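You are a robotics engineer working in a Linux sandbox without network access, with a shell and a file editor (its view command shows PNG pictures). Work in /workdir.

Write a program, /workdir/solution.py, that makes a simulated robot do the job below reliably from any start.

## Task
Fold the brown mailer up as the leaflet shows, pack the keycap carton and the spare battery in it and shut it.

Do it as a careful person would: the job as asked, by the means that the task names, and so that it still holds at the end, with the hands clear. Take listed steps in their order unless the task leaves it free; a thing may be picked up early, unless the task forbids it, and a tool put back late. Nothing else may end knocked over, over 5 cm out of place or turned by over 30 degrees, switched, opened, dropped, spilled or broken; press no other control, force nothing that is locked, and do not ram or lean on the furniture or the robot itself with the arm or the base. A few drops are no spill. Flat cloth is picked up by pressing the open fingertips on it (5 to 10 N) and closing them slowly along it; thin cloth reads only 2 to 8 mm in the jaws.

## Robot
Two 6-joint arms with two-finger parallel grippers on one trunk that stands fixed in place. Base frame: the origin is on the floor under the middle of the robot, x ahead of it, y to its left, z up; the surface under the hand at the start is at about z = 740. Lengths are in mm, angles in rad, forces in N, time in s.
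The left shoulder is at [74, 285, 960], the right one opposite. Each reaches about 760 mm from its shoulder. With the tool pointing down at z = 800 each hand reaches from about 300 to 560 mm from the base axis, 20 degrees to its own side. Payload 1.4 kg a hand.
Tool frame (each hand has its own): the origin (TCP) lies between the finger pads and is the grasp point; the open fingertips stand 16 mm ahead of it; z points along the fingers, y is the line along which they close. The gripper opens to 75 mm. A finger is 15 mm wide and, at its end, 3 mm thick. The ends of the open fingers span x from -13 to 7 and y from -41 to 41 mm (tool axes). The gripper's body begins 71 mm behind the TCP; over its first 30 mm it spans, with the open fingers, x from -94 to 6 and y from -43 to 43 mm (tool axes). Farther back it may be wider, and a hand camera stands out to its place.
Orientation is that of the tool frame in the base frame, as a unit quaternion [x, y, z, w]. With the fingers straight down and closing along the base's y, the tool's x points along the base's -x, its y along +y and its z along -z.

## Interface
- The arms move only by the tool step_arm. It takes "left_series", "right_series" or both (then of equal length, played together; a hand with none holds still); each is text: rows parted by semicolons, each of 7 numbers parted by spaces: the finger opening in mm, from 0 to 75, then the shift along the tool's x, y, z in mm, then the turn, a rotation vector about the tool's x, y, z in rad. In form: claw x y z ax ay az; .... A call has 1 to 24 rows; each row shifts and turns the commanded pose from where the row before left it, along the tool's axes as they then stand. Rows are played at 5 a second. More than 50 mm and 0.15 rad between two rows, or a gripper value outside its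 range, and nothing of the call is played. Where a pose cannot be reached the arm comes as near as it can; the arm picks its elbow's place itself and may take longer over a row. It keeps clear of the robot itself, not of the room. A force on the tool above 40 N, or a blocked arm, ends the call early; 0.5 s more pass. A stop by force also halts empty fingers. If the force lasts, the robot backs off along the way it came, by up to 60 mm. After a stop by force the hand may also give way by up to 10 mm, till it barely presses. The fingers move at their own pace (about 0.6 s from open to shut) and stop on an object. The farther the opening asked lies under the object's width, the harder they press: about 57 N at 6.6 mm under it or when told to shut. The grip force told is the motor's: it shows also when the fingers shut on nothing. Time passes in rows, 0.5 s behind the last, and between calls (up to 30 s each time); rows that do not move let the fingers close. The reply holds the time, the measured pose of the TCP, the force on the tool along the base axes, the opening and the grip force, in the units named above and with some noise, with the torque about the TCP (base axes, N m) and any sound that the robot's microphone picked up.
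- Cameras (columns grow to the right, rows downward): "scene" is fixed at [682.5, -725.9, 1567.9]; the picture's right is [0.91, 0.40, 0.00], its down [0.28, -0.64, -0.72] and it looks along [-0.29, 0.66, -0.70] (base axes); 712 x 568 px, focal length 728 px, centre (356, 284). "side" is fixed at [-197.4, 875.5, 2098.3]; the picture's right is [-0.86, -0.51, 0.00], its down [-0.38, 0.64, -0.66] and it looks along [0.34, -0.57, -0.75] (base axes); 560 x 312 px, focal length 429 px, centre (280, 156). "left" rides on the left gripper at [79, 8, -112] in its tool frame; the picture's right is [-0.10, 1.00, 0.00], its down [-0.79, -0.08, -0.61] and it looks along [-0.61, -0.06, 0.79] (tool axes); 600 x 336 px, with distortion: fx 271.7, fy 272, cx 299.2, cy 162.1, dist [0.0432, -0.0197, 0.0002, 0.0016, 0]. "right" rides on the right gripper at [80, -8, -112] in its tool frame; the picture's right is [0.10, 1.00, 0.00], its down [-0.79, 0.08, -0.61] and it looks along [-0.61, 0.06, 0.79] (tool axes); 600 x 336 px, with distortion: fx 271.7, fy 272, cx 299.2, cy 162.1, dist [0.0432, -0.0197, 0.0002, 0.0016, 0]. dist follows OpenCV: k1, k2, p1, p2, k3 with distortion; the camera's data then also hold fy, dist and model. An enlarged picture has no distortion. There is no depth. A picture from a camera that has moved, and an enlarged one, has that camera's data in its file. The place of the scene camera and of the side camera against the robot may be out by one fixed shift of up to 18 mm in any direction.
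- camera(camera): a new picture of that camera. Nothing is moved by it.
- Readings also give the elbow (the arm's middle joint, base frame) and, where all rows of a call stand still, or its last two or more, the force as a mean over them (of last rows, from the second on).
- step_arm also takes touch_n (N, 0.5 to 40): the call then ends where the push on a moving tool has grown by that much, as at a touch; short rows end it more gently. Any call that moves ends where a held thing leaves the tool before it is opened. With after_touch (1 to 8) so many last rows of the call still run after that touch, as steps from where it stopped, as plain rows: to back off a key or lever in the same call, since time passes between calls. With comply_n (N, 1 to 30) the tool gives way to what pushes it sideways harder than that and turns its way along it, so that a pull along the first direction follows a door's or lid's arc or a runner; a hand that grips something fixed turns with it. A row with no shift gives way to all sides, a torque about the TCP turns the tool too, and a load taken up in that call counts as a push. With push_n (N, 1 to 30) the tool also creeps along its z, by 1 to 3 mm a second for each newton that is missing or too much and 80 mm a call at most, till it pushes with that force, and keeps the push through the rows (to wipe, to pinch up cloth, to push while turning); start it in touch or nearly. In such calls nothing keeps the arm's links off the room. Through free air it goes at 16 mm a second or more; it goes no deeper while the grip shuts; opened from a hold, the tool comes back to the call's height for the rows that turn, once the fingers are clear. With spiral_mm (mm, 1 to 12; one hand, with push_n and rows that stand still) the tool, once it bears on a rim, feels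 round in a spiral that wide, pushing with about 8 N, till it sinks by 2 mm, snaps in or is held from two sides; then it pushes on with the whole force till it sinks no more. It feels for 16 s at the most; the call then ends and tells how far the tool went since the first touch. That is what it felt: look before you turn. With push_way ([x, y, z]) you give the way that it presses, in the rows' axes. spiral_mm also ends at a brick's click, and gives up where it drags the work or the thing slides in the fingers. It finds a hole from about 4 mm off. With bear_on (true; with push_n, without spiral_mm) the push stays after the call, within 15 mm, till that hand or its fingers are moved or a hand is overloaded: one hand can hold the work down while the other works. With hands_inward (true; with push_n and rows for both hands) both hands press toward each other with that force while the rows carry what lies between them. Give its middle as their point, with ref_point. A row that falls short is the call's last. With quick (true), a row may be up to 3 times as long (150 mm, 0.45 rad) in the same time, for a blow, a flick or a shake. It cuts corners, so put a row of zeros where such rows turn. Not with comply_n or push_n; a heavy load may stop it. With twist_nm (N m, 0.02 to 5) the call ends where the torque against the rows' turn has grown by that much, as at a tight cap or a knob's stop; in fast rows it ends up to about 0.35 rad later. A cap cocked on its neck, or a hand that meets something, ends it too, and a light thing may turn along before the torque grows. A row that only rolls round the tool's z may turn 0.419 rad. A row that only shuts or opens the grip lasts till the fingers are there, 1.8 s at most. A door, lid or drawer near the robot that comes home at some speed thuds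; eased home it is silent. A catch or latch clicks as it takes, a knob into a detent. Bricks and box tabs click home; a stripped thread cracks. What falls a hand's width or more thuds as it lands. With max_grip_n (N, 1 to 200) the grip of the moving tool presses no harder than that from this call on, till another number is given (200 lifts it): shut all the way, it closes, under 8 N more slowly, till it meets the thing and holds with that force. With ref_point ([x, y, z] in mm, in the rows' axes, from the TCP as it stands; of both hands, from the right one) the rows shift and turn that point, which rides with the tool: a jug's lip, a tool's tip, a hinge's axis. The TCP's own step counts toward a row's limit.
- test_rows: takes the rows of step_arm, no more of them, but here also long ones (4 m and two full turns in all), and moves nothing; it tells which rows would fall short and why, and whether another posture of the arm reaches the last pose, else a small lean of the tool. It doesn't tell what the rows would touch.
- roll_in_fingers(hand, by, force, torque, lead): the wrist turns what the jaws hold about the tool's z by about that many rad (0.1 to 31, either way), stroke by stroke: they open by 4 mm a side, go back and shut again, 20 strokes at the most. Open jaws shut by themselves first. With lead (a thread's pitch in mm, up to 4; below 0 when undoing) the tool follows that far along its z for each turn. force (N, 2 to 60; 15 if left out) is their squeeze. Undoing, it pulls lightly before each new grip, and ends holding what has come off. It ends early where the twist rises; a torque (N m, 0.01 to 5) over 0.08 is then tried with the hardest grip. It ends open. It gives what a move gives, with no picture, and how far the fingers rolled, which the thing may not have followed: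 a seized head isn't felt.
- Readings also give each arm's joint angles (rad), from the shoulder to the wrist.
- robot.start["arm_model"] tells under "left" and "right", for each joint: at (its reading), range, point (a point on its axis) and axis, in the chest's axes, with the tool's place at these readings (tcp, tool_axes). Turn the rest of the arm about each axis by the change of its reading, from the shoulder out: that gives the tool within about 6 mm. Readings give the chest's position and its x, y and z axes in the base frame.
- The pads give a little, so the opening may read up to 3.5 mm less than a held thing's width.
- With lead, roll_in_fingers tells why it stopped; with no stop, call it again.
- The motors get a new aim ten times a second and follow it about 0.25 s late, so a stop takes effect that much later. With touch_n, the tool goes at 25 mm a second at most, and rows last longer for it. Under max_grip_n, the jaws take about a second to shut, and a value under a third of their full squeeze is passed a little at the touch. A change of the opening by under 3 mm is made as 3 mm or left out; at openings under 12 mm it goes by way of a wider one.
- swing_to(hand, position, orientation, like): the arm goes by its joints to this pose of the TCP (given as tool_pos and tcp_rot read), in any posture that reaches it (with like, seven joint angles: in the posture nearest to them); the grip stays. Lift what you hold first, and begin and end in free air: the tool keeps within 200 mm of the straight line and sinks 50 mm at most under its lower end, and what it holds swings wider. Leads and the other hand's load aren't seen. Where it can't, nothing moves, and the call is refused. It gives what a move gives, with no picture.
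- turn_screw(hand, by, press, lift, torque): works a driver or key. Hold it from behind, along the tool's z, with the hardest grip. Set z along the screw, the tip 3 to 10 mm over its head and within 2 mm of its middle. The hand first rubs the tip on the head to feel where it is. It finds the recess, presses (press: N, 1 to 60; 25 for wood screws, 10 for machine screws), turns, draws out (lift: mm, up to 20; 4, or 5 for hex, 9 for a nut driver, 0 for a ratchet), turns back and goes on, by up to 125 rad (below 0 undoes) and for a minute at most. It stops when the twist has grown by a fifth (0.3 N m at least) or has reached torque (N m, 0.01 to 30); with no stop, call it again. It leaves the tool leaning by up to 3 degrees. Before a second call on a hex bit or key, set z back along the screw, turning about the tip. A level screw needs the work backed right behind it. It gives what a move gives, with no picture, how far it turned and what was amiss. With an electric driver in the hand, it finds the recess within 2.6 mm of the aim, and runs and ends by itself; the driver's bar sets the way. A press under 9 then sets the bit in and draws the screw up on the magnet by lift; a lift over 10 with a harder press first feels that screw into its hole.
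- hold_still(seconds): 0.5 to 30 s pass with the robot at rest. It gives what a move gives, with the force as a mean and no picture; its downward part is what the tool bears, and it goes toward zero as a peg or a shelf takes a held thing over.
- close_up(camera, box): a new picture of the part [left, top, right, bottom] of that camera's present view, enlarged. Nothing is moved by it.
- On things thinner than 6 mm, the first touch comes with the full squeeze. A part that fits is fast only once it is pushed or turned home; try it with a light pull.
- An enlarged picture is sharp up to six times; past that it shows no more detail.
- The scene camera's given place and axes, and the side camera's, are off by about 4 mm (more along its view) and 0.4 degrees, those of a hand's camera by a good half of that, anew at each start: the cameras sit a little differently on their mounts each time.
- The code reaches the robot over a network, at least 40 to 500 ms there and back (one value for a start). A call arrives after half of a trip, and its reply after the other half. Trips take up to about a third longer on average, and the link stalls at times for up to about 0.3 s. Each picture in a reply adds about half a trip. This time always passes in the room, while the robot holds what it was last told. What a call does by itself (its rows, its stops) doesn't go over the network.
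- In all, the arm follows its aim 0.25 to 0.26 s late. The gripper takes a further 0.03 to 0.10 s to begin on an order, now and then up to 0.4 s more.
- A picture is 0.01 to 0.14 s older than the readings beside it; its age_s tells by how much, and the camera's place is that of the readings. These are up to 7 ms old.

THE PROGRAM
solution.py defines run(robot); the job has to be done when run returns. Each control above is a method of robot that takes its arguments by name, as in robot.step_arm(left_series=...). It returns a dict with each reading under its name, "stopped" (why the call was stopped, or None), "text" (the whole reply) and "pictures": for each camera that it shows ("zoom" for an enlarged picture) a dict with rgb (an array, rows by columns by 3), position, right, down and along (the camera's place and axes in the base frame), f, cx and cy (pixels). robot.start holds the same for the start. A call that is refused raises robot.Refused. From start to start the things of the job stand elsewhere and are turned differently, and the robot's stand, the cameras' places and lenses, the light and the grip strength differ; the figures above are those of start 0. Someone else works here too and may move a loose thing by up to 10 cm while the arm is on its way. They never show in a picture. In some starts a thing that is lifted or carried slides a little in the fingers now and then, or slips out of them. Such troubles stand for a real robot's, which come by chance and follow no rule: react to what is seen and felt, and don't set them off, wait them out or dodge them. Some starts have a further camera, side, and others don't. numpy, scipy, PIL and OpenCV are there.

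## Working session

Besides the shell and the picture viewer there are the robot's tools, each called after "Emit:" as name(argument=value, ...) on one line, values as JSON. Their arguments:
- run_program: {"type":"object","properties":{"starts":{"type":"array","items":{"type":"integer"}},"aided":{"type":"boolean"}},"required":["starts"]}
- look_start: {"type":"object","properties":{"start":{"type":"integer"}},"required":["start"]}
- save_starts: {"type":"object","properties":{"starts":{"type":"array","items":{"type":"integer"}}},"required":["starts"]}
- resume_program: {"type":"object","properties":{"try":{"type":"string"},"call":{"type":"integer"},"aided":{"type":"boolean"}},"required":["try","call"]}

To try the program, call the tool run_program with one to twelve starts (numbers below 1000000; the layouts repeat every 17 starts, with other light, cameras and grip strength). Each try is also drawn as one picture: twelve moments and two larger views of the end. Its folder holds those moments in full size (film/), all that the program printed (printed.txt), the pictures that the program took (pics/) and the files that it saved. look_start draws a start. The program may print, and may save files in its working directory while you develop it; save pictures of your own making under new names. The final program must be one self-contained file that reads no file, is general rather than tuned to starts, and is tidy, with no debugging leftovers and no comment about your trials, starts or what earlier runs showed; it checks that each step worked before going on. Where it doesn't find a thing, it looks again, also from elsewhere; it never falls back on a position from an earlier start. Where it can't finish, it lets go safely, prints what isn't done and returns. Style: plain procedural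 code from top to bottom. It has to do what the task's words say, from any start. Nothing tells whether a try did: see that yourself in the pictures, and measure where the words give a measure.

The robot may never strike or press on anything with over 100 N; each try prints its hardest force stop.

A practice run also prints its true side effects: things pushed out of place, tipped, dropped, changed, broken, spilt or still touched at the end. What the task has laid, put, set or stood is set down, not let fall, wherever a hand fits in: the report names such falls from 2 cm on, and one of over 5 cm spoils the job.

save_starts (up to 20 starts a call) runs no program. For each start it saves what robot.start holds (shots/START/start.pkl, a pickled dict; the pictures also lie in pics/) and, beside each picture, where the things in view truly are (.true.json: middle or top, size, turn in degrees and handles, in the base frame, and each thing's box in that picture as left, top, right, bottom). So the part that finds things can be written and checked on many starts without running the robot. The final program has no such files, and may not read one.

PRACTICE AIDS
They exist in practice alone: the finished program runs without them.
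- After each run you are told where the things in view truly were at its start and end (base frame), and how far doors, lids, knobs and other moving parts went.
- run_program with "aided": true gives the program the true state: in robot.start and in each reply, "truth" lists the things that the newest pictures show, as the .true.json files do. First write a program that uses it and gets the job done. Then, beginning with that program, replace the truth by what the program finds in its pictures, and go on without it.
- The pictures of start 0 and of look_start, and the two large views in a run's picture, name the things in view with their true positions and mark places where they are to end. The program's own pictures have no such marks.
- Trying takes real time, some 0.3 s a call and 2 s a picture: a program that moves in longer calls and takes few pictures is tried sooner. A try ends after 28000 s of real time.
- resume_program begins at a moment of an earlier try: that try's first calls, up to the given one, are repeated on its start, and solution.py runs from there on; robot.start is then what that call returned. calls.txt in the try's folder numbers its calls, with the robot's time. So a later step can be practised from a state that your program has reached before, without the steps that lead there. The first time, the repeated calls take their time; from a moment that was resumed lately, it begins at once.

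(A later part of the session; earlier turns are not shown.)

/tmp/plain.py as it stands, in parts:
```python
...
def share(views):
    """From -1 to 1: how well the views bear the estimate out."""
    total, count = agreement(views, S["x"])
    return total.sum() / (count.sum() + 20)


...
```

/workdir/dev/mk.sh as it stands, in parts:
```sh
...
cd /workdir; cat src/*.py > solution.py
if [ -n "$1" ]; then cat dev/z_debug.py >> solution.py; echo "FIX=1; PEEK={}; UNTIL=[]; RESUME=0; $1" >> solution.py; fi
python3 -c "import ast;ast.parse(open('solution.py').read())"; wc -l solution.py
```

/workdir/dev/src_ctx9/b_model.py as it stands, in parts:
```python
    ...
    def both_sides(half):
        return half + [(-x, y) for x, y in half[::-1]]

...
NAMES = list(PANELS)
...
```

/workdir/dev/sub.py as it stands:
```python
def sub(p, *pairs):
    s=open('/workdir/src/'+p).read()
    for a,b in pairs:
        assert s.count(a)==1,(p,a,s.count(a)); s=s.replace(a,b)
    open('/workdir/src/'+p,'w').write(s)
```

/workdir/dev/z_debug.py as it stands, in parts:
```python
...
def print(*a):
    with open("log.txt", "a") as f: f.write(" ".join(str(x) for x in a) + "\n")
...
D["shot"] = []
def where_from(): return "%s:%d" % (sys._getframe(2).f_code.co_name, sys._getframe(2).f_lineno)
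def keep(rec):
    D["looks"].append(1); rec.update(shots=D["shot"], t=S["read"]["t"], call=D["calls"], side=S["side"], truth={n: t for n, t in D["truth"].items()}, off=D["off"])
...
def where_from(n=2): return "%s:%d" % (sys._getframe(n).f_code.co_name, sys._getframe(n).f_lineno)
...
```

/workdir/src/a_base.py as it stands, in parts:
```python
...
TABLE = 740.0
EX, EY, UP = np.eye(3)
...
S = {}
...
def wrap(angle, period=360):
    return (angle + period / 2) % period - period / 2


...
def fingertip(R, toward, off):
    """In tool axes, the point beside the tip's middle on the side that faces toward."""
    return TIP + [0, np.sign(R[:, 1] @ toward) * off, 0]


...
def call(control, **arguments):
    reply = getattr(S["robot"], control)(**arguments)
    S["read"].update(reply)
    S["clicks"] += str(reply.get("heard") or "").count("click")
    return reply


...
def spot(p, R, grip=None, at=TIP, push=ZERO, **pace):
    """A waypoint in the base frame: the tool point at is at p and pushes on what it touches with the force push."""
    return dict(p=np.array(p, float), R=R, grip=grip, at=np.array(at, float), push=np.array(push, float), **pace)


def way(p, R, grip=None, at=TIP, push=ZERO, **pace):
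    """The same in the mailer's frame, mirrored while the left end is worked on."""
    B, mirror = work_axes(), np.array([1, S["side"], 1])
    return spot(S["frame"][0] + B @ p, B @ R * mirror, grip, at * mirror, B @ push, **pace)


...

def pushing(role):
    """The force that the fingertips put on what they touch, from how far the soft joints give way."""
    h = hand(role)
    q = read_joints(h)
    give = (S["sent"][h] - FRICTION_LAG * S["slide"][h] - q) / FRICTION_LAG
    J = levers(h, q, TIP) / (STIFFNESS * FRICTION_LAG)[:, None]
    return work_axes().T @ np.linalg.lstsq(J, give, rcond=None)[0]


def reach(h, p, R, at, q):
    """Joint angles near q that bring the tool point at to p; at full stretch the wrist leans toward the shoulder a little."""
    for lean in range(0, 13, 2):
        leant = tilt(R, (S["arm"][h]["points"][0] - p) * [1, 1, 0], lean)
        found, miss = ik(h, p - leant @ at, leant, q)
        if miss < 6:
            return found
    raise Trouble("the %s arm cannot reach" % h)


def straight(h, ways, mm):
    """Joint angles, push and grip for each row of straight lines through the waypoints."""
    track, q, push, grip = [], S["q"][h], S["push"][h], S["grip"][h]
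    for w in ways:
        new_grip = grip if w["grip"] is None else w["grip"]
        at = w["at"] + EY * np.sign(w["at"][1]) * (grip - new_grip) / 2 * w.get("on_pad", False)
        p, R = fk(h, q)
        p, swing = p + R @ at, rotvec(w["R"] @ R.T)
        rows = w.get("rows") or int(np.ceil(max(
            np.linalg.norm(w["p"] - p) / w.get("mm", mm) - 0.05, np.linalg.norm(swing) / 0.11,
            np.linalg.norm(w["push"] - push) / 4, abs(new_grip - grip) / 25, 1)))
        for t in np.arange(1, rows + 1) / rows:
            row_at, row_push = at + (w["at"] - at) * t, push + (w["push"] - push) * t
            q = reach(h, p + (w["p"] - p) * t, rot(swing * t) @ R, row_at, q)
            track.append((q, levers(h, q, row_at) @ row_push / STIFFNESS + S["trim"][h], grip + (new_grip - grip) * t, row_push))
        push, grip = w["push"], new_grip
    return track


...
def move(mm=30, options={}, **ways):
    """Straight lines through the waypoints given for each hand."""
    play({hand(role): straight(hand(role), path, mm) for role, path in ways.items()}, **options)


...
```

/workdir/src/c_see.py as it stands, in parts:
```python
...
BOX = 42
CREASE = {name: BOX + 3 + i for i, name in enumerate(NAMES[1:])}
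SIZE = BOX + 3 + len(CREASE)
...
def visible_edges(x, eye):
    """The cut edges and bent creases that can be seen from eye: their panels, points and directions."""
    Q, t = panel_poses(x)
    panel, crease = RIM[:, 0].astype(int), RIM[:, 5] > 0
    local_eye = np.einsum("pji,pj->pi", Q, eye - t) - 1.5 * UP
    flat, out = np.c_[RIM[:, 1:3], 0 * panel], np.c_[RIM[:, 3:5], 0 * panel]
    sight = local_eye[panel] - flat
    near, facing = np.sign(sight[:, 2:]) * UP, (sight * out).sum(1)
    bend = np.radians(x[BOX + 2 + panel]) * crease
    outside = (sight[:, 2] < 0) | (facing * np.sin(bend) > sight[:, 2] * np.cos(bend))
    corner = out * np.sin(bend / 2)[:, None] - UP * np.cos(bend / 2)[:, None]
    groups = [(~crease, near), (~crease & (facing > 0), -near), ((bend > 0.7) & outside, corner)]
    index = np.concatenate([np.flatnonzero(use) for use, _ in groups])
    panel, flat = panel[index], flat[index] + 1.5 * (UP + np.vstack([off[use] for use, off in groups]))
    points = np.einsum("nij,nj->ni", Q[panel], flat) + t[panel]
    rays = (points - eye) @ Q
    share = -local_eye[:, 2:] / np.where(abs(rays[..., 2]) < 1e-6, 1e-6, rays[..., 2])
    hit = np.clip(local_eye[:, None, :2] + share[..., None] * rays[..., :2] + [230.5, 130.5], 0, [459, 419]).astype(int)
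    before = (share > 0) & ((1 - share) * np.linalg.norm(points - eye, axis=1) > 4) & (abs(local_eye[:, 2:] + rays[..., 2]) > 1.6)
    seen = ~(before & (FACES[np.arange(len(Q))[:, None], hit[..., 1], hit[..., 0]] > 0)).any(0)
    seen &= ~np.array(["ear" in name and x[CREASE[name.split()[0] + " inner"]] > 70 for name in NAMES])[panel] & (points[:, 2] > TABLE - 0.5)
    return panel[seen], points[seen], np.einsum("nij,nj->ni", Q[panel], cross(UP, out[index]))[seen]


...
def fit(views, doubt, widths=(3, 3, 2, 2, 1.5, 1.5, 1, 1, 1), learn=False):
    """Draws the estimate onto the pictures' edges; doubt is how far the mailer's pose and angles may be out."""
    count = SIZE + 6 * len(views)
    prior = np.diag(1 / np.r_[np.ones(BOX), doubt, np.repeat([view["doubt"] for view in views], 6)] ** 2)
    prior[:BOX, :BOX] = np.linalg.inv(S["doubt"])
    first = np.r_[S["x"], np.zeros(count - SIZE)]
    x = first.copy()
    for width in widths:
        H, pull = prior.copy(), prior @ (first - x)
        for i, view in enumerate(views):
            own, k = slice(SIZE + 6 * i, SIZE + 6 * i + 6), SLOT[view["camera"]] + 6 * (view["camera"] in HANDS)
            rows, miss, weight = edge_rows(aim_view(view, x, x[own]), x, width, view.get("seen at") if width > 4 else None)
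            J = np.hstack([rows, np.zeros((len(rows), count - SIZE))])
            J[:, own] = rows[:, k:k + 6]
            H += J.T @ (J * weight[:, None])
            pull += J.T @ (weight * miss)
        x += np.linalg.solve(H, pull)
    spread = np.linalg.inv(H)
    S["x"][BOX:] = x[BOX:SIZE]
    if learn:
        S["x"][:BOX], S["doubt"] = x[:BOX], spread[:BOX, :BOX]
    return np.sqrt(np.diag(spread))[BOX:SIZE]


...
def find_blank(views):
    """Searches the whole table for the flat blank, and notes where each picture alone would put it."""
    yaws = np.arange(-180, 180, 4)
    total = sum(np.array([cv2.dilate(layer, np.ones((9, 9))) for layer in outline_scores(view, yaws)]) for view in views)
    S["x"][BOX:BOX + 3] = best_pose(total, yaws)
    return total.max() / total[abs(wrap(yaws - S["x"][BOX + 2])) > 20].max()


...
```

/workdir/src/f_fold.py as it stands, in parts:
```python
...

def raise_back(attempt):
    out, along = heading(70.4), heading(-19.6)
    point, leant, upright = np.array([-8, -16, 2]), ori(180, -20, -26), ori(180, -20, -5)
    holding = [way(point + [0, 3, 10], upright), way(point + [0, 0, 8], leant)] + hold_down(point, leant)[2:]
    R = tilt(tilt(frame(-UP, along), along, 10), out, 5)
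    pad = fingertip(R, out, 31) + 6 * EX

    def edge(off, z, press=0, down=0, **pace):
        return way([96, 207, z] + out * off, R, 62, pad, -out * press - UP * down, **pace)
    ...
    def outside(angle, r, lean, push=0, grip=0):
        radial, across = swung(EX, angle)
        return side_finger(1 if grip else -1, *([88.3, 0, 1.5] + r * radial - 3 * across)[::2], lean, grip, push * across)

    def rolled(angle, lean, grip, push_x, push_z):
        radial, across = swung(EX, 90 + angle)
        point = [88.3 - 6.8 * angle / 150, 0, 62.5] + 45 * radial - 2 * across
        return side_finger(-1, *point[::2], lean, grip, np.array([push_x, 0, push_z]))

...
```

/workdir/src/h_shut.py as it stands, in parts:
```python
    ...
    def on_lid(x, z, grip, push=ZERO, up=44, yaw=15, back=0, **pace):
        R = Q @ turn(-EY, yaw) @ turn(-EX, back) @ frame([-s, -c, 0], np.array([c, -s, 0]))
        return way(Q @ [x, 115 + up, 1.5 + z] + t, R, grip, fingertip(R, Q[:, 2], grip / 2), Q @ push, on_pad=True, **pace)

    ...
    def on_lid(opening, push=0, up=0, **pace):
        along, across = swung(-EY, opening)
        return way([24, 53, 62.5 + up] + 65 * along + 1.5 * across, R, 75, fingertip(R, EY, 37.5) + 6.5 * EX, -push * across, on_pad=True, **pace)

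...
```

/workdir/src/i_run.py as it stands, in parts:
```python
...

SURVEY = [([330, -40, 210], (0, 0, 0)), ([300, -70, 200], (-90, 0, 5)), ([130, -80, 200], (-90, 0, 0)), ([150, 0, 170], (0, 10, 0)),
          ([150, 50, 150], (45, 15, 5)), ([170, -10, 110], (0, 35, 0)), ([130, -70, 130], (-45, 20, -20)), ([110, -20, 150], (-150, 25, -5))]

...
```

```bash
cd /workdir && cat src/d_look.py; cat src/*.py > /tmp/plain.py; python3 - <<'E'
import ast, re, collections
s = open('/tmp/plain.py').read(); t = ast.parse(s)
loads = collections.Counter(n.id for n in ast.walk(t) if isinstance(n, ast.Name) and isinstance(n.ctx, ast.Load))
for n in t.body:
    names = [n.name] if isinstance(n, (ast.FunctionDef, ast.ClassDef)) else [x.id for tg in getattr(n, 'targets', []) for x in ast.walk(tg) if isinstance(x, ast.Name)]
    for k in names:
        if not loads[k]: print("unused", k)
for f in [n for n in ast.walk(t) if isinstance(n, ast.FunctionDef)]:
    st = {x.id for x in ast.walk(f) if isinstance(x, ast.Name) and isinstance(x.ctx, ast.Store)} | {a.arg for a in f.args.args}
    ld = {x.id for x in ast.walk(f) if isinstance(x, ast.Name) and isinstance(x.ctx, ast.Load)}
    if st - ld - {"_"}: print(f.name, st - ld - {"_"})
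print(collections.Counter(re.findall(r'S\["([^"]+)"\]', s)))
print(sum(len(l) > 140 for l in s.split("\n")), max(map(len, s.split("\n"))))
E
```

```text
def photograph(camera):
    """A view from a hand's camera, or the part of the scene camera's view that holds the mailer."""
    if camera != "scene":
        return make_view(call("camera", camera=hand(camera))["pictures"][hand(camera)], hand(camera))
    wide, middle = aim_view(S["scene"], S["x"]), np.r_[S["x"][BOX:BOX + 2], TABLE + 50]
    size = np.array(wide["dark"].shape[::-1])
    half = size * min(0.5, 240 * wide["f"][0] / np.linalg.norm(middle - wide["eye"]) / size[1])
    centre = np.clip(project(wide, middle)[0], half, size - half)
    box = np.clip([centre - half, centre + half], 0, size).ravel().tolist()
    return make_view(call("close_up", camera=camera, box=box)["pictures"]["zoom"], camera)


def pose_grid(pose, shifts, turns):
    return pose + np.stack(np.meshgrid(shifts, shifts, turns), -1).reshape(-1, 3)


def carry_all(points, pose, poses):
    """The points as they ride along from pose to each of the poses."""
    (c, s), (x, y) = cos_sin(poses[:, 2:] - pose[2]), (points[:, :2] - pose[:2]).T
    return np.dstack([poses[:, :1] + c * x - s * y, poses[:, 1:2] + s * x + c * y, points[:, 2] + 0 * c])


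def search_pose(views, span, step, reach):
    """Moves the estimate to the place within span mm where the edges fit best."""
    pose, count = S["x"][BOX:BOX + 3], int(span / step)
    poses = pose_grid(pose, step * np.arange(-count, count + 1), step / 3 * np.arange(-count, count + 1))
    score = -0.1 * np.linalg.norm((poses - pose) * [1, 1, 3], axis=1)
    for view in views:
        _, points, along = visible_edges(S["x"], view["eye"])
        points, along = points[::3], along[::3]
        for yaw in np.unique(poses[:, 2]):
            these, middle = poses[:, 2] == yaw, np.r_[pose[:2], yaw]
            runs = np.diff([project(view, carry(p, pose, middle))[0] for p in (points, points + along)], axis=0)[0]
            uv, ok = project(view, carry_all(points, pose, poses[these]))
            score[these] += (evidence(view, reach)[(direction_bin(runs), *pixel(view, uv))] * ok).sum(1)
    S["x"][BOX:BOX + 3] = poses[score.argmax()]


def search_creases(views, ranges):
    """Tries the creases through their ranges, from the floor outward: first a crease together with the next one, then each alone."""
    names = sorted(ranges, key=NAMES.index)
    pairs = [[PANELS[name][0], name] for name in names if PANELS[name][0] in ranges and name.split()[-1] not in ("ear", "wing")]
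    rounds = [(pair, 5, 8) for pair in pairs] + [([name], 3, 4) for name in names if name not in sum(pairs, [])]
    for group, step, reach in sorted(rounds, key=lambda round: NAMES.index(round[0][-1])) + [([name], 2, 3) for name in names]:
        names = [name for name in names if name not in group]
        counted = 1 - CARRIED[:, [NAMES.index(name) - 1 for name in names]].max(1, initial=0)
        slots, x, scores = [CREASE[name] for name in group], S["x"].copy(), []
        tried = np.dstack(np.meshgrid(*[np.arange(ranges[name][0], ranges[name][1] + 1, step) for name in group])).reshape(-1, len(group))
        for x[slots] in tried:
            scores.append(agreement(views, x, reach)[0] @ counted)
        S["x"][slots] = tried[(scores - 0.05 * abs(tried - S["x"][slots]).sum(1)).argmax()]


def named(name):
    return name if name in CREASE else ("right " if S["side"] > 0 else "left ") + name


def angle(name):
    return S["x"][CREASE[named(name)]]


def expect(angles):
    for name, value in angles.items():
        S["x"][CREASE[named(name)]] = value


def share(views):
    """From -1 to 1: how well the views bear the estimate out."""
    total, count = agreement(views, S["x"])
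    return total.sum() / (count.sum() + 20)


def suspect(ranges):
    """Notes creases that the next look has to search for, each with the range that it may be in."""
    S["ranges"].update({named(name): span for name, span in ranges.items()})


def measure(views, ranges):
    """Fits the expected shape, and the one found by searching the doubtful creases; keeps what the pictures bear out better."""
    believed, results = S["x"].copy(), []
    for doubtful in ({}, {name: span for name, span in ranges.items() if name not in S["locked"]})[:1 + bool(ranges)]:
        S["x"] = believed.copy()
        search_creases(views, doubtful)
        fit(views, np.r_[3, 3, 1, [0.05 if name in S["locked"] else 3 if abs(angle(name)) > 2 else 0.5 for name in CREASE]])
        results.append((agreement(views, S["x"])[0].sum(), S["x"].copy()))
    S["x"] = max(results, key=lambda result: result[0])[1]


def glance(ranges, camera="work"):
    """Measures creases with one hand's camera alone."""
    measure([photograph(camera)], {named(name): span for name, span in ranges.items()})


def look():
    """Measures the mailer's pose and its creases with three cameras; searches farther where they fit badly."""
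    views, believed, results = [photograph(camera) for camera in ("left", "right", "scene")], S["x"].copy(), []
    for spans in ([(24, 4, 4)], [(130, 10, 9), (12, 3, 3)]):
        S["x"] = believed.copy()
        for span in spans:
            search_pose(views, *span)
        measure(views, S["ranges"])
        results.append((share(views), S["x"].copy()))
        if results[-1][0] > 0.4:
            break
    S["match"], best = max(results, key=lambda result: result[0])
    if S["match"] < 0:
        S["x"] = believed
        raise Trouble("the mailer does not show as expected")
    S["x"], S["ranges"] = best, {}
    return views


def whole_scene():
    return make_view(call("camera", camera="scene")["pictures"]["scene"], "scene")


def find_mailer():
    """Looks at the mailer; where it does not show as expected, looks again from higher up and searches all around."""
    try:
        look()
    except Trouble as trouble:
        print("%s: looking again" % trouble)
        use_frame([370, 0, -90])
        move(work=[way([170, -20, 220], ori(0, 10, -5), 0)], hold=[way([-170, -20, 220], ori(180, -10, -5), 0)])
        search_pose([aim_view(view, S["x"]) for view in (photograph("left"), photograph("right"), whole_scene())], 300, 20, 14)
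        suspect({name: (angle(name) - 45, angle(name) + 45) for name in CREASE if abs(angle(name)) > 8 and name not in S["ranges"]})
        look()


# ---------------------------------------------------------------- the things to be packed

ITEMS = {"battery": (70, 38, 18), "carton": (95, 50, 17)}
FLOOR = 3


def item_tone(view, name):
    """How far each pixel's colour is from the table's toward the orange battery's or the green carton's, up to 1."""
    if name not in view:
        red = cv2.GaussianBlur(view["colour"][..., 1], (0, 0), 1)
        red -= np.median(red[(view["tint"] > 0.3) & ~view["dark"]])
        view[name] = np.clip(red / 1.8 if name == "battery" else -red / 1.6, 0, 1)
    return view[name]


def behind_wall(eye, points):
    """Whether the line of sight to these points inside the mailer misses its opening."""
    crossing = points + (eye - points) * (TABLE + 63 - points[..., 2:]) / (eye - points)[..., 2:]
    return (abs(carry(crossing, S["x"][BOX:BOX + 3], ZERO)[..., :2]) > [77, 50]).any(-1)


def item_scores(view, name, poses, base, margin):
    """For each pose and side of the thing, how much more its colour shows just inside its outline than outside."""
    length, width, height = ITEMS[name]
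    out = np.repeat([EX, EY, -EX, -EY], 9, 0)
    rim = (out + cross(UP, out) * np.tile(np.linspace(-0.8, 0.8, 9), 4)[:, None]) * [length / 2, width / 2, 0]
    inner, outer = [carry_all(rim + out * d, ZERO, poses) for d in (-margin, margin)]
    hides_foot = ((view["eye"] - inner) * (outer - inner)).sum(2, keepdims=True) < 0
    tones = []
    for points in (inner, outer):
        points = points + UP * (TABLE + base + height * hides_foot)
        uv, ok = project(view, points, hands=False)
        if base == FLOOR:
            ok &= ~behind_wall(view["eye"], points)
        tones.append(np.where(ok, sample(item_tone(view, name), uv), np.nan))
    return np.nan_to_num(tones[0] - tones[1]).reshape(-1, 4, 9).mean(2)


def fit_item(views, name, place, base=0):
    """The thing's pose near place, and how clearly its two worst opposite sides show."""
    pose, turns = np.r_[place[:2], 0], np.arange(0, 180, 10)
    for step in (6, 2, 0.7):
        poses = pose_grid(pose, step * np.arange(-4, 5), turns)
        sides = np.array([item_scores(view, name, poses, base, max(step, 2.5)) for view in views])
        best = sides.sum((0, 2)).argmax()
        pose, turns = poses[best], step * np.arange(-3, 4) / 2
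    return pose, sides[:, best].max(0).reshape(2, 2).mean(0).min()


def find_item(views, name, base=0):
    """Searches the table within reach for the thing; None where it does not show."""
    grid, votes, found = table_grid(base + 12, 5), 0, []
    for view in views:
        uv, ok = project(view, grid, hands=False)
        votes = votes + ok * (sample(item_tone(view, name), uv) > 0.85)
    votes = cv2.GaussianBlur(votes.astype(np.float32), (0, 0), 3) * (grid[..., 0] > 90) * (grid[..., 0] < 720)
    for _ in range(3):
        place = grid.reshape(-1, 3)[votes.argmax()]
        votes *= np.linalg.norm(grid - place, axis=2) > 60
        found.append(fit_item(views, name, place, base))
    pose, clarity = max(found, key=lambda candidate: candidate[1])
    return pose if clarity > 0.4 else None


unused pushing
unused run
raise_back {'attempt'}
Counter({'x': 47, 'q': 14, 'side': 13, 'arm': 9, 'grip': 8, 'locked': 8, 'read': 6, 'push': 6, 'slide': 6, 'trim': 6, 'command': 5, 'carrying': 5, 'hold': 5, 'places': 5, 'clicks': 4, 'aim': 4, 'sent': 4, 'frame': 4, 'trail': 4, 'ranges': 4, 'robot': 3, 'adrift': 3, 'doubt': 3, 'match': 3, 'place': 3, 'filled to': 3, 'first side': 3, 'scene': 2, 'swept': 2})
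14 169
```

```bash
cd /workdir && python3 - <<'E'
import re
exec(open('dev/sub.py').read())
s = open('src/a_base.py').read(); i, j = s.index('def pushing(role)'), s.index('def reach(')
d = open('dev/z_debug.py').read().replace('def where_from(): return', s[i:j].rstrip() + '\ndef where_from(): return', 1); open('dev/z_debug.py', 'w').write(d)
s = s[:i] + s[j:]; s = s.replace('def reach(h,', 'def joints_for(h,').replace('q = reach(h,', 'q = joints_for(h,'); open('src/a_base.py', 'w').write(s)
sub('c_see.py',
('''    """Searches the whole table for the flat blank, and notes where each picture alone would put it."""''', '''    """Searches the whole table for the flat blank."""'''),
('''    return total.max() / total[abs(wrap(yaws - S["x"][BOX + 2])) > 20].max()
''', ''),
('''    spread = np.linalg.inv(H)
    S["x"][BOX:] = x[BOX:SIZE]
    if learn:
        S["x"][:BOX], S["doubt"] = x[:BOX], spread[:BOX, :BOX]
    return np.sqrt(np.diag(spread))[BOX:SIZE]
''', '''    S["x"][BOX:] = x[BOX:SIZE]
    if learn:
        S["x"][:BOX], S["doubt"] = x[:BOX], np.linalg.inv(H)[:BOX, :BOX]
'''),
('    share = -local_eye', '    part = -local_eye'), ('+ share[..., None] * rays', '+ part[..., None] * rays'), ('(share > 0) & ((1 - share)', '(part > 0) & ((1 - part)'))
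E
grep -n "= fit(\|= find_blank(\|(fit(" src/*.py; awk 'length > 136 {print FILENAME":"FNR": "$0}' src/*.py
```

```text
src/a_base.py:347:             call("swing_to", hand=h, position=p.tolist(), orientation=Rotation.from_matrix(R).as_quat().tolist(), like=S["read"][h + "_joint angles"])
src/b_model.py:10:         "front": ("floor", (0, -54), (0, -1), both_sides([(0.1, -103.6), (5.5, -105), (9.3, -109), (10.8, -114.7), (85, -114.7), (85, -54)])),
src/b_model.py:29: SLOTS = [[(sx * x, sy * y) for x, y in ((79.6, 17.2), (84.3, 17.2), (84.3, 39.8), (79.6, 39.8))][::-sx * sy] for sx in (-1, 1) for sy in (-1, 1)]
src/c_see.py:99:     seen &= ~np.array(["ear" in name and x[CREASE[name.split()[0] + " inner"]] > 70 for name in NAMES])[panel] & (points[:, 2] > TABLE - 0.5)
src/c_see.py:135:     creases = [twist(Q[i] @ [out[1], -out[0], 0], Q[i] @ [*at, 1.5] + t[i]) for i, (_, at, out, _) in list(enumerate(PANELS.values()))[1:]]
src/c_see.py:216:     blank = cv2.resize(cv2.morphologyEx(blank, cv2.MORPH_CLOSE, np.ones((5, 5))), None, fx=1 / cell, fy=1 / cell, interpolation=cv2.INTER_AREA).T
src/d_look.py:48:         tried = np.dstack(np.meshgrid(*[np.arange(ranges[name][0], ranges[name][1] + 1, step) for name in group])).reshape(-1, len(group))
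src/e_table.py:75:     move(**{h: [spot(path[0] + 10 * UP, R[h]), spot(path[0], R[h], mm=5), spot(path[0], R[h], push=-4 * UP, rows=2)] for h, path in paths.items()})
src/e_table.py:82:             ways[h].append(spot(b, R[h], push=press[h] * (0.42 * (b - a) / (np.linalg.norm(b - a) + 0.1) - UP), rows=3 if i == 1 else 1))
src/f_fold.py:8:     move(options=dict(max_grip_n=200), work=[way([115, -20, 145], ori(-15, 14, -5), 0)], hold=[way([-115, -20, 145], ori(195, -14, -5), 0)])
src/f_fold.py:158:     move(hold=[S["hold"], way(point + [0, 3, 8], leant), way([-30, -5, 10], ori(180, -25, -10)), way([-60, -5, 90], ori(180, -25, -10))])
src/f_fold.py:249:         move(10, work=[outside(now, 48, 35, 2, 75), outside(max(now, 70), 46, 35, 3, 75), outside(90, 46, 35, 3.5, 75), outside(90, 44, 20, 3, 68)])
src/f_fold.py:253:         move(10, work=[rolled(20, 18, 12, -3.3, -1.2), rolled(45, 14, 45, -2.5, -2.5), rolled(65, 12, 64, -1.5, -3.2), rolled(90, 12, 62, 0, -3.5)])
src/f_fold.py:254:     move(8, work=[rolled(105, 11, 56, -1, -3.4), rolled(120, 10, 50, -1.5, -3), rolled(135, 9, 42, -2, -2.5), rolled(150, 8, 32, -2.5, -2)])
src/f_fold.py:266:     move(options=dict(max_grip_n=8), work=[palm(65, 0, -6 * UP, -2, rows=4), palm(64, 0, -16 * UP, -2, rows=5), palm(64, 0, -16 * UP, -2, rows=4)])
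src/h_shut.py:25:     move(work=[on_lid(175, 10, 50, up=90, yaw=30), on_lid(160, -15, 50, up=65, yaw=30, back=12), on_lid(122, -22, 50, yaw=30, back=12, mm=15)])
src/h_shut.py:54:     return way(front + [24, 53, 62.5 + up], R, grip, fingertip(R, -EY, grip / 2) + 6.5 * EX, down * np.array([0, push / 3, -1]), on_pad=True, **pace)
src/h_shut.py:126:         return way([24, 53, 62.5 + up] + 65 * along + 1.5 * across, R, 75, fingertip(R, EY, 37.5) + 6.5 * EX, -push * across, on_pad=True, **pace)
src/i_run.py:4:           ([150, 50, 150], (45, 15, 5)), ([170, -10, 110], (0, 35, 0)), ([130, -70, 130], (-45, 20, -20)), ([110, -20, 150], (-150, 25, -5))]
src/i_run.py:9:              clicks=0, locked=set(), ranges={}, side=1, trail=[], place=None, carrying=None, adrift=False, q={}, aim={}, sent={}, slide={}, trim={}, push={}, command={})
src/i_run.py:116:     steps = [("finding the mailer and the things", survey), ("making room", make_room), ("the front and back walls", fold_front_and_back),
src/i_run.py:117:              ("the ears", fold_all_ears), ("the side walls", fold_side_walls), ("packing", pack_things), ("shutting the lid", close_mailer)]
```

```bash
cd /workdir && python3 - <<'E'
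exec(open('dev/sub.py').read())
sub('a_base.py', ('''            call("swing_to", hand=h, position=p.tolist(), orientation=Rotation.from_matrix(R).as_quat().tolist(), like=S["read"][h + "_joint angles"])''',
'''            call("swing_to", hand=h, position=p.tolist(), orientation=Rotation.from_matrix(R).as_quat().tolist(),
                 like=S["read"][h + "_joint angles"])'''))
sub('b_model.py', ('''        "front": ("floor", (0, -54), (0, -1), both_sides([(0.1''', '''        "front": ("floor", (0, -54), (0, -1),
                  both_sides([(0.1'''),
('''(79.6, 39.8))][::-sx * sy] for sx''', '''(79.6, 39.8))][::-sx * sy]
         for sx'''))
sub('c_see.py', ('''    seen &= ~np.array(["ear" in name and x[CREASE[name.split()[0] + " inner"]] > 70 for name in NAMES])[panel] & (points[:, 2] > TABLE - 0.5)''',
'''    walled_in = np.array(["ear" in name and x[CREASE[name.split()[0] + " inner"]] > 70 for name in NAMES])
    seen &= ~walled_in[panel] & (points[:, 2] > TABLE - 0.5)'''),
('''Q[i] @ [*at, 1.5] + t[i]) for i,''', '''Q[i] @ [*at, 1.5] + t[i])
               for i,'''),
('''    blank = cv2.resize(cv2.morphologyEx(blank, cv2.MORPH_CLOSE, np.ones((5, 5))), None,''', '''    blank = cv2.morphologyEx(blank, cv2.MORPH_CLOSE, np.ones((5, 5)))
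    blank = cv2.resize(blank, None,'''))
sub('d_look.py', ('''        tried = np.dstack(np.meshgrid(*[np.arange(ranges[name][0], ranges[name][1] + 1, step) for name in group])).reshape(-1, len(group))''',
'''        sweeps = [np.arange(ranges[name][0], ranges[name][1] + 1, step) for name in group]
        tried = np.dstack(np.meshgrid(*sweeps)).reshape(-1, len(group))'''))
sub('e_table.py', ('''push=-4 * UP, rows=2)] for h, path''', '''push=-4 * UP, rows=2)]
            for h, path'''),
('''            ways[h].append(spot(b, R[h], push=press[h] * (0.42 * (b - a) / (np.linalg.norm(b - a) + 0.1) - UP), rows=3 if i == 1 else 1))''',
'''            drag = 0.42 * (b - a) / (np.linalg.norm(b - a) + 0.1)
            ways[h].append(spot(b, R[h], push=press[h] * (drag - UP), rows=3 if i == 1 else 1))'''))
sub('f_fold.py', ('''    move(options=dict(max_grip_n=200), work=[way([115''', '''    move(options=dict(max_grip_n=200),
         work=[way([115'''),
('''way(point + [0, 3, 8], leant), way([-30''', '''way(point + [0, 3, 8], leant),
               way([-30'''),
('''46, 35, 3, 75), outside(90''', '''46, 35, 3, 75),
                       outside(90'''),
('''-2.5, -2.5), rolled(65''', '''-2.5, -2.5),
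                       rolled(65'''),
('''-1.5, -3), rolled(135''', '''-1.5, -3),
                  rolled(135'''),
('''    move(options=dict(max_grip_n=8), work=''', '''    move(options=dict(max_grip_n=8),
         work='''),
('def raise_back(attempt):', 'def raise_back(_):'))
sub('h_shut.py', ('''up=65, yaw=30, back=12), on_lid(122''', '''up=65, yaw=30, back=12),
               on_lid(122'''),
('''    return way(front + [24, 53, 62.5 + up], R, grip, fingertip(R, -EY, grip / 2) + 6.5 * EX, down *''', '''    return way(front + [24, 53, 62.5 + up], R, grip, fingertip(R, -EY, grip / 2) + 6.5 * EX,
               down *'''),
('''fingertip(R, EY, 37.5) + 6.5 * EX, -push''', '''fingertip(R, EY, 37.5) + 6.5 * EX,
                   -push'''))
sub('i_run.py', ('''SURVEY = [([330, -40, 210], (0, 0, 0)), ([300, -70, 200], (-90, 0, 5)), ([130, -80, 200], (-90, 0, 0)), ([150, 0, 170], (0, 10, 0)),
          ([150, 50, 150], (45, 15, 5)), ([170, -10, 110], (0, 35, 0)), ([130, -70, 130], (-45, 20, -20)), ([110, -20, 150], (-150, 25, -5))]''',
'''# Where each hand looks from at the beginning: the fingertips' place, and the hand's roll and leans.
SURVEY = [([330, -40, 210], (0, 0, 0)), ([300, -70, 200], (-90, 0, 5)), ([130, -80, 200], (-90, 0, 0)),
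          ([150, 0, 170], (0, 10, 0)), ([150, 50, 150], (45, 15, 5)), ([170, -10, 110], (0, 35, 0)),
          ([130, -70, 130], (-45, 20, -20)), ([110, -20, 150], (-150, 25, -5))]'''),
('''adrift=False, q={}''', '''adrift=False,
             q={}'''),
('''    steps = [("finding the mailer and the things", survey), ("making room", make_room), ("the front and back walls", fold_front_and_back),
             ("the ears", fold_all_ears), ("the side walls", fold_side_walls), ("packing", pack_things), ("shutting the lid", close_mailer)]''',
'''    steps = [("finding the mailer and the things", survey), ("making room", make_room),
             ("the front and back walls", fold_front_and_back), ("the ears", fold_all_ears),
             ("the side walls", fold_side_walls), ("packing", pack_things), ("shutting the lid", close_mailer)]'''))
E
tail -n 3 src/a_base.py src/b_model.py src/c_see.py src/h_shut.py | cat -A | grep -c '^\$$'; bash dev/mk.sh; python3 - <<'E'
import re
s=open('/workdir/solution.py').read()
print([m.start() for m in re.finditer(r'\n{4,}', s)], [s[m.start()+1:m.end()+20] for m in re.finditer(r'[^\n]\n\n?(def |# ---)', s) if not s[s.rfind('\n',0,m.start())+1:].startswith('#')])
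E
sed -n '/^def share/,/^def suspect/p' solution.py | head -3; cp solution.py dev/final_v1.py
```

```text
11
1817 solution.py
[] []
def share(views):
    """From -1 to 1: how well the views bear the estimate out."""
    total, count = agreement(views, S["x"])
```

Emit:
run_program(starts=[34,35,36,37,38,39,40,41,42,43])

```text
start 34: the program ran to its end; ended at 753 s after 359 calls; force stops 1, the hardest at 40 N; side effects: none; picture: runs/100_start34/film.png
truly, at the start (base frame, mm): brown mailer middle [357.0, -96.0, 741.0], turned -88.0 degrees; keycap carton middle [335.0, -398.0, 748.0], turned -5.0 degrees; brown mailer inside top [361.0, -96.0, 743.0], turned -88.0 degrees; spare battery middle [322.0, 237.0, 749.0], turned -27.0 degrees; brown mailer left front ear middle [271.0, 10.0, 741.0], turned to -0.0 degrees (shut 90.0, open 0.0); brown mailer left wall top middle [353.0, 56.0, 741.0], turned to 0.0 degrees (shut 90.0, open 0.0); brown mailer left outer wall middle [354.0, 23.0, 741.0], turned to -0.0 degrees (shut 90.0, open 0.0); brown mailer left inner wall middle [352.0, 90.0, 741.0], turned to 0.0 degrees (shut 90.0, open 0.0); brown mailer right outer wall middle [360.0, -215.0, 741.0], turned to -0.0 degrees (shut 90.0, open 0.0); brown mailer right wall top middle [361.0, -249.0, 741.0], turned to 0.0 degrees (shut 90.0, open 0.0); brown mailer right front ear middle [277.0, -207.0, 741.0], turned to -0.0 degrees (shut 90.0, open 0.0); brown mailer right inner wall middle [362.0, -282.0, 741.0], turned to 0.0 degrees (shut 90.0, open 0.0); brown mailer front wall middle [273.0, -99.0, 741.0], turned to 0.0 degrees (shut 90.0, open 0.0); brown mailer right back ear middle [443.0, -203.0, 741.0], turned to 0.0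 degrees (shut 90.0, open 0.0); brown mailer left back ear middle [437.0, 15.0, 741.0], turned to 0.0 degrees (shut 90.0, open 0.0); brown mailer back wall middle [442.0, -94.0, 741.0], turned to -0.0 degrees (shut 90.0, open 0.0)
truly, at the end (base frame, mm): brown mailer middle [374.0, 15.0, 741.0], turned -96.0 degrees; keycap carton middle [379.0, -5.0, 751.0], turned 83.0 degrees; brown mailer inside top [378.0, 15.0, 743.0], turned -96.0 degrees; spare battery middle [378.0, 65.0, 752.0], turned -4.0 degrees; brown mailer right wall top middle [365.0, -70.0, 803.0], turned to 88.4 degrees (shut 90.0, open 0.0); brown mailer left wall top middle [384.0, 100.0, 803.0], turned to 89.3 degrees (shut 90.0, open 0.0); brown mailer left lid wing middle [384.0, 92.0, 778.0], turned to 89.5 degrees (shut 90.0, open 0.0); brown mailer right lid wing middle [367.0, -62.0, 778.0], turned to 89.5 degrees (shut 90.0, open 0.0); brown mailer left front ear middle [353.0, 103.0, 771.0], turned to 89.5 degrees (shut 90.0, open 0.0); brown mailer right outer wall middle [365.0, -73.0, 772.0], turned to 89.5 degrees (shut 90.0, open 0.0); brown mailer left outer wall middle [384.0, 103.0, 772.0], turned to 89.5 degrees (shut 90.0, open 0.0); brown mailer right inner wall middle [366.0, -66.0, 773.0], turned to 90.9 degrees (shut 90.0, open 0.0); brown mailer left inner wall middle [383.0, 96.0, 773.0], turned to 90.0 degrees (shut 90.0, open 0.0); brown mailer right front ear middle [335.0, -66.0, 771.0], turned to 89.5 degrees (shut 90.0, open 0.0); brown mailer right back ear middle [395.0, -73.0, 770.0], turned to 89.5 degrees (shut 90.0, open 0.0); brown mailer left back ear middle [413.0, 97.0, 770.0], turned to 89.5 degrees (shut 90.0, open 0.0)
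truly, parts that move: brown mailer left front ear turns from 90 (shut) to 0 (open) degrees: -0 at the start, -27.9 to 164.9 on the way, 89.5 at the end; brown mailer left wall top turns from 90 (shut) to 0 (open) degrees: 0 at the start, -0.1 to 99 on the way, 89.3 at the end; brown mailer left outer wall turns from 90 (shut) to 0 (open) degrees: -0 at the start, -0 to 90.4 on the way, 89.5 at the end; brown mailer left inner wall turns from 90 (shut) to 0 (open) degrees: 0 at the start, 0 to 111.5 on the way, 90 at the end; brown mailer right outer wall turns from 90 (shut) to 0 (open) degrees: -0 at the start, -0 to 90.5 on the way, 89.5 at the end; brown mailer right wall top turns from 90 (shut) to 0 (open) degrees: 0 at the start, -0.3 to 97.5 on the way, 88.4 at the end; brown mailer right front ear turns from 90 (shut) to 0 (open) degrees: -0 at the start, -27.9 to 167.2 on the way, 89.5 at the end; brown mailer right inner wall turns from 90 (shut) to 0 (open) degrees: 0 at the start, 0 to 110.9 on the way, 90.9 at the end
sliding the mailer: stopped in row 9 (right hand): the force on the tool passed its limit at 40 N (the readings are from after the stop); the commanded pose is now the measured one
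The mailer is folded, packed and shut.

start 35: the program ran to its end; ended at 818 s after 437 calls; force stops 0; side effects: none; picture: runs/100_start35/film.png
truly, at the start (base frame, mm): brown mailer middle [420.0, -156.0, 741.0], turned -156.0 degrees; keycap carton middle [379.0, -470.0, 748.0], turned -143.0 degrees; brown mailer inside top [422.0, -160.0, 743.0], turned -156.0 degrees; spare battery middle [287.0, 200.0, 749.0], turned -117.0 degrees; brown mailer right front ear middle [287.0, -125.0, 741.0], turned to -0.0 degrees (shut 90.0, open 0.0); brown mailer front wall middle [385.0, -80.0, 741.0], turned to 0.0 degrees (shut 90.0, open 0.0); brown mailer right wall top middle [280.0, -219.0, 741.0], turned to 0.0 degrees (shut 90.0, open 0.0); brown mailer right outer wall middle [311.0, -205.0, 741.0], turned to -0.0 degrees (shut 90.0, open 0.0); brown mailer right back ear middle [355.0, -277.0, 741.0], turned to 0.0 degrees (shut 90.0, open 0.0); brown mailer right inner wall middle [250.0, -233.0, 741.0], turned to 0.0 degrees (shut 90.0, open 0.0); brown mailer left front ear middle [485.0, -36.0, 741.0], turned to -0.0 degrees (shut 90.0, open 0.0); brown mailer right lid wing middle [398.0, -350.0, 741.0], turned to 0.0 degrees (shut 90.0, open 0.0); brown mailer back wall middle [455.0, -234.0, 741.0], turned to -0.0 degrees (shut 90.0, open 0.0); brown mailer lid middle [488.0, -309.0, 741.0], turned to -0.0 degrees (shut 90.0, open 0.0); brown mailer left outer wall middle [528.0, -108.0, 741.0], turned to -0.0 degrees (shut 90.0, open 0.0); brown mailer left wall top middle [559.0, -94.0, 741.0], turned to 0.0 degrees (shut 90.0, open 0.0)
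truly, at the end (base frame, mm): brown mailer middle [380.0, -1.0, 741.0], turned -88.0 degrees; keycap carton middle [385.0, -18.0, 751.0], turned -88.0 degrees; brown mailer inside top [384.0, -1.0, 743.0], turned -88.0 degrees; spare battery middle [380.0, 51.0, 752.0], turned -178.0 degrees; brown mailer right wall top middle [382.0, -86.0, 803.0], turned to 80.1 degrees (shut 90.0, open 0.0); brown mailer left wall top middle [377.0, 84.0, 803.0], turned to 86.1 degrees (shut 90.0, open 0.0); brown mailer right lid wing middle [383.0, -78.0, 778.0], turned to 89.6 degrees (shut 90.0, open 0.0); brown mailer left lid wing middle [379.0, 76.0, 778.0], turned to 90.2 degrees (shut 90.0, open 0.0); brown mailer right outer wall middle [382.0, -90.0, 772.0], turned to 89.6 degrees (shut 90.0, open 0.0); brown mailer right inner wall middle [382.0, -82.0, 774.0], turned to 99.1 degrees (shut 90.0, open 0.0); brown mailer left outer wall middle [377.0, 87.0, 772.0], turned to 89.6 degrees (shut 90.0, open 0.0); brown mailer left front ear middle [347.0, 83.0, 771.0], turned to 89.5 degrees (shut 90.0, open 0.0); brown mailer left inner wall middle [378.0, 80.0, 773.0], turned to 93.2 degrees (shut 90.0, open 0.0); brown mailer right front ear middle [352.0, -87.0, 771.0], turned to 89.5 degrees (shut 90.0, open 0.0); brown mailer left back ear middle [407.0, 85.0, 770.0], turned to 89.5 degrees (shut 90.0, open 0.0); brown mailer lid middle [380.0, -1.0, 800.0], turned to 91.5 degrees (shut 90.0, open 0.0)
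truly, parts that move: brown mailer right front ear turns from 90 (shut) to 0 (open) degrees: -0 at the start, -26 to 160.4 on the way, 89.5 at the end; brown mailer front wall turns from 90 (shut) to 0 (open) degrees: 0 at the start, -0.4 to 145.8 on the way, 89.4 at the end; brown mailer right wall top turns from 90 (shut) to 0 (open) degrees: 0 at the start, -0.3 to 89.4 on the way, 80.1 at the end; brown mailer right outer wall turns from 90 (shut) to 0 (open) degrees: -0 at the start, -1.2 to 90.5 on the way, 89.6 at the end; brown mailer right back ear turns from 90 (shut) to 0 (open) degrees: 0 at the start, -20.1 to 156.1 on the way, 89.5 at the end; brown mailer right inner wall turns from 90 (shut) to 0 (open) degrees: 0 at the start, 0 to 111.8 on the way, 99.1 at the end; brown mailer left front ear turns from 90 (shut) to 0 (open) degrees: -0 at the start, -26 to 163.9 on the way, 89.5 at the end; brown mailer right lid wing turns from 90 (shut) to 0 (open) degrees: 0 at the start, -0.1 to 157.5 on the way, 89.6 at the end
fold the back wall: the lid's edge slipped off the finger
The mailer is folded, packed and shut.

start 36: the program ran to its end; ended at 699 s after 396 calls; force stops 0; side effects: none; picture: runs/100_start36/film.png
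truly, at the start (base frame, mm): brown mailer middle [425.0, -9.0, 741.0], turned -160.0 degrees; keycap carton middle [435.0, -382.0, 748.0], turned 26.0 degrees; brown mailer inside top [427.0, -13.0, 743.0], turned -160.0 degrees; spare battery middle [436.0, 187.0, 749.0], turned 63.0 degrees; brown mailer right lid wing middle [389.0, -201.0, 741.0], turned to 0.0 degrees (shut 90.0, open 0.0); brown mailer right back ear middle [351.0, -124.0, 741.0], turned to 0.0 degrees (shut 90.0, open 0.0); brown mailer lid middle [482.0, -167.0, 741.0], turned to -0.0 degrees (shut 90.0, open 0.0); brown mailer back wall middle [454.0, -89.0, 741.0], turned to -0.0 degrees (shut 90.0, open 0.0); brown mailer right outer wall middle [313.0, -50.0, 741.0], turned to -0.0 degrees (shut 90.0, open 0.0); brown mailer right wall top middle [282.0, -61.0, 741.0], turned to -0.0 degrees (shut 90.0, open 0.0); test card middle [80.0, 540.0, 850.0], turned 3.0 degrees; brown mailer right inner wall middle [250.0, -73.0, 741.0], turned to -0.0 degrees (shut 90.0, open 0.0); brown mailer tuck flap middle [509.0, -241.0, 741.0], turned to -0.0 degrees (shut 90.0, open 0.0); brown mailer right front ear middle [295.0, 32.0, 741.0], turned to -0.0 degrees (shut 90.0, open 0.0); brown mailer left lid wing middle [576.0, -133.0, 741.0], turned to 0.0 degrees (shut 90.0, open 0.0); brown mailer left back ear middle [556.0, -50.0, 741.0], turned to 0.0 degrees (shut 90.0, open 0.0)
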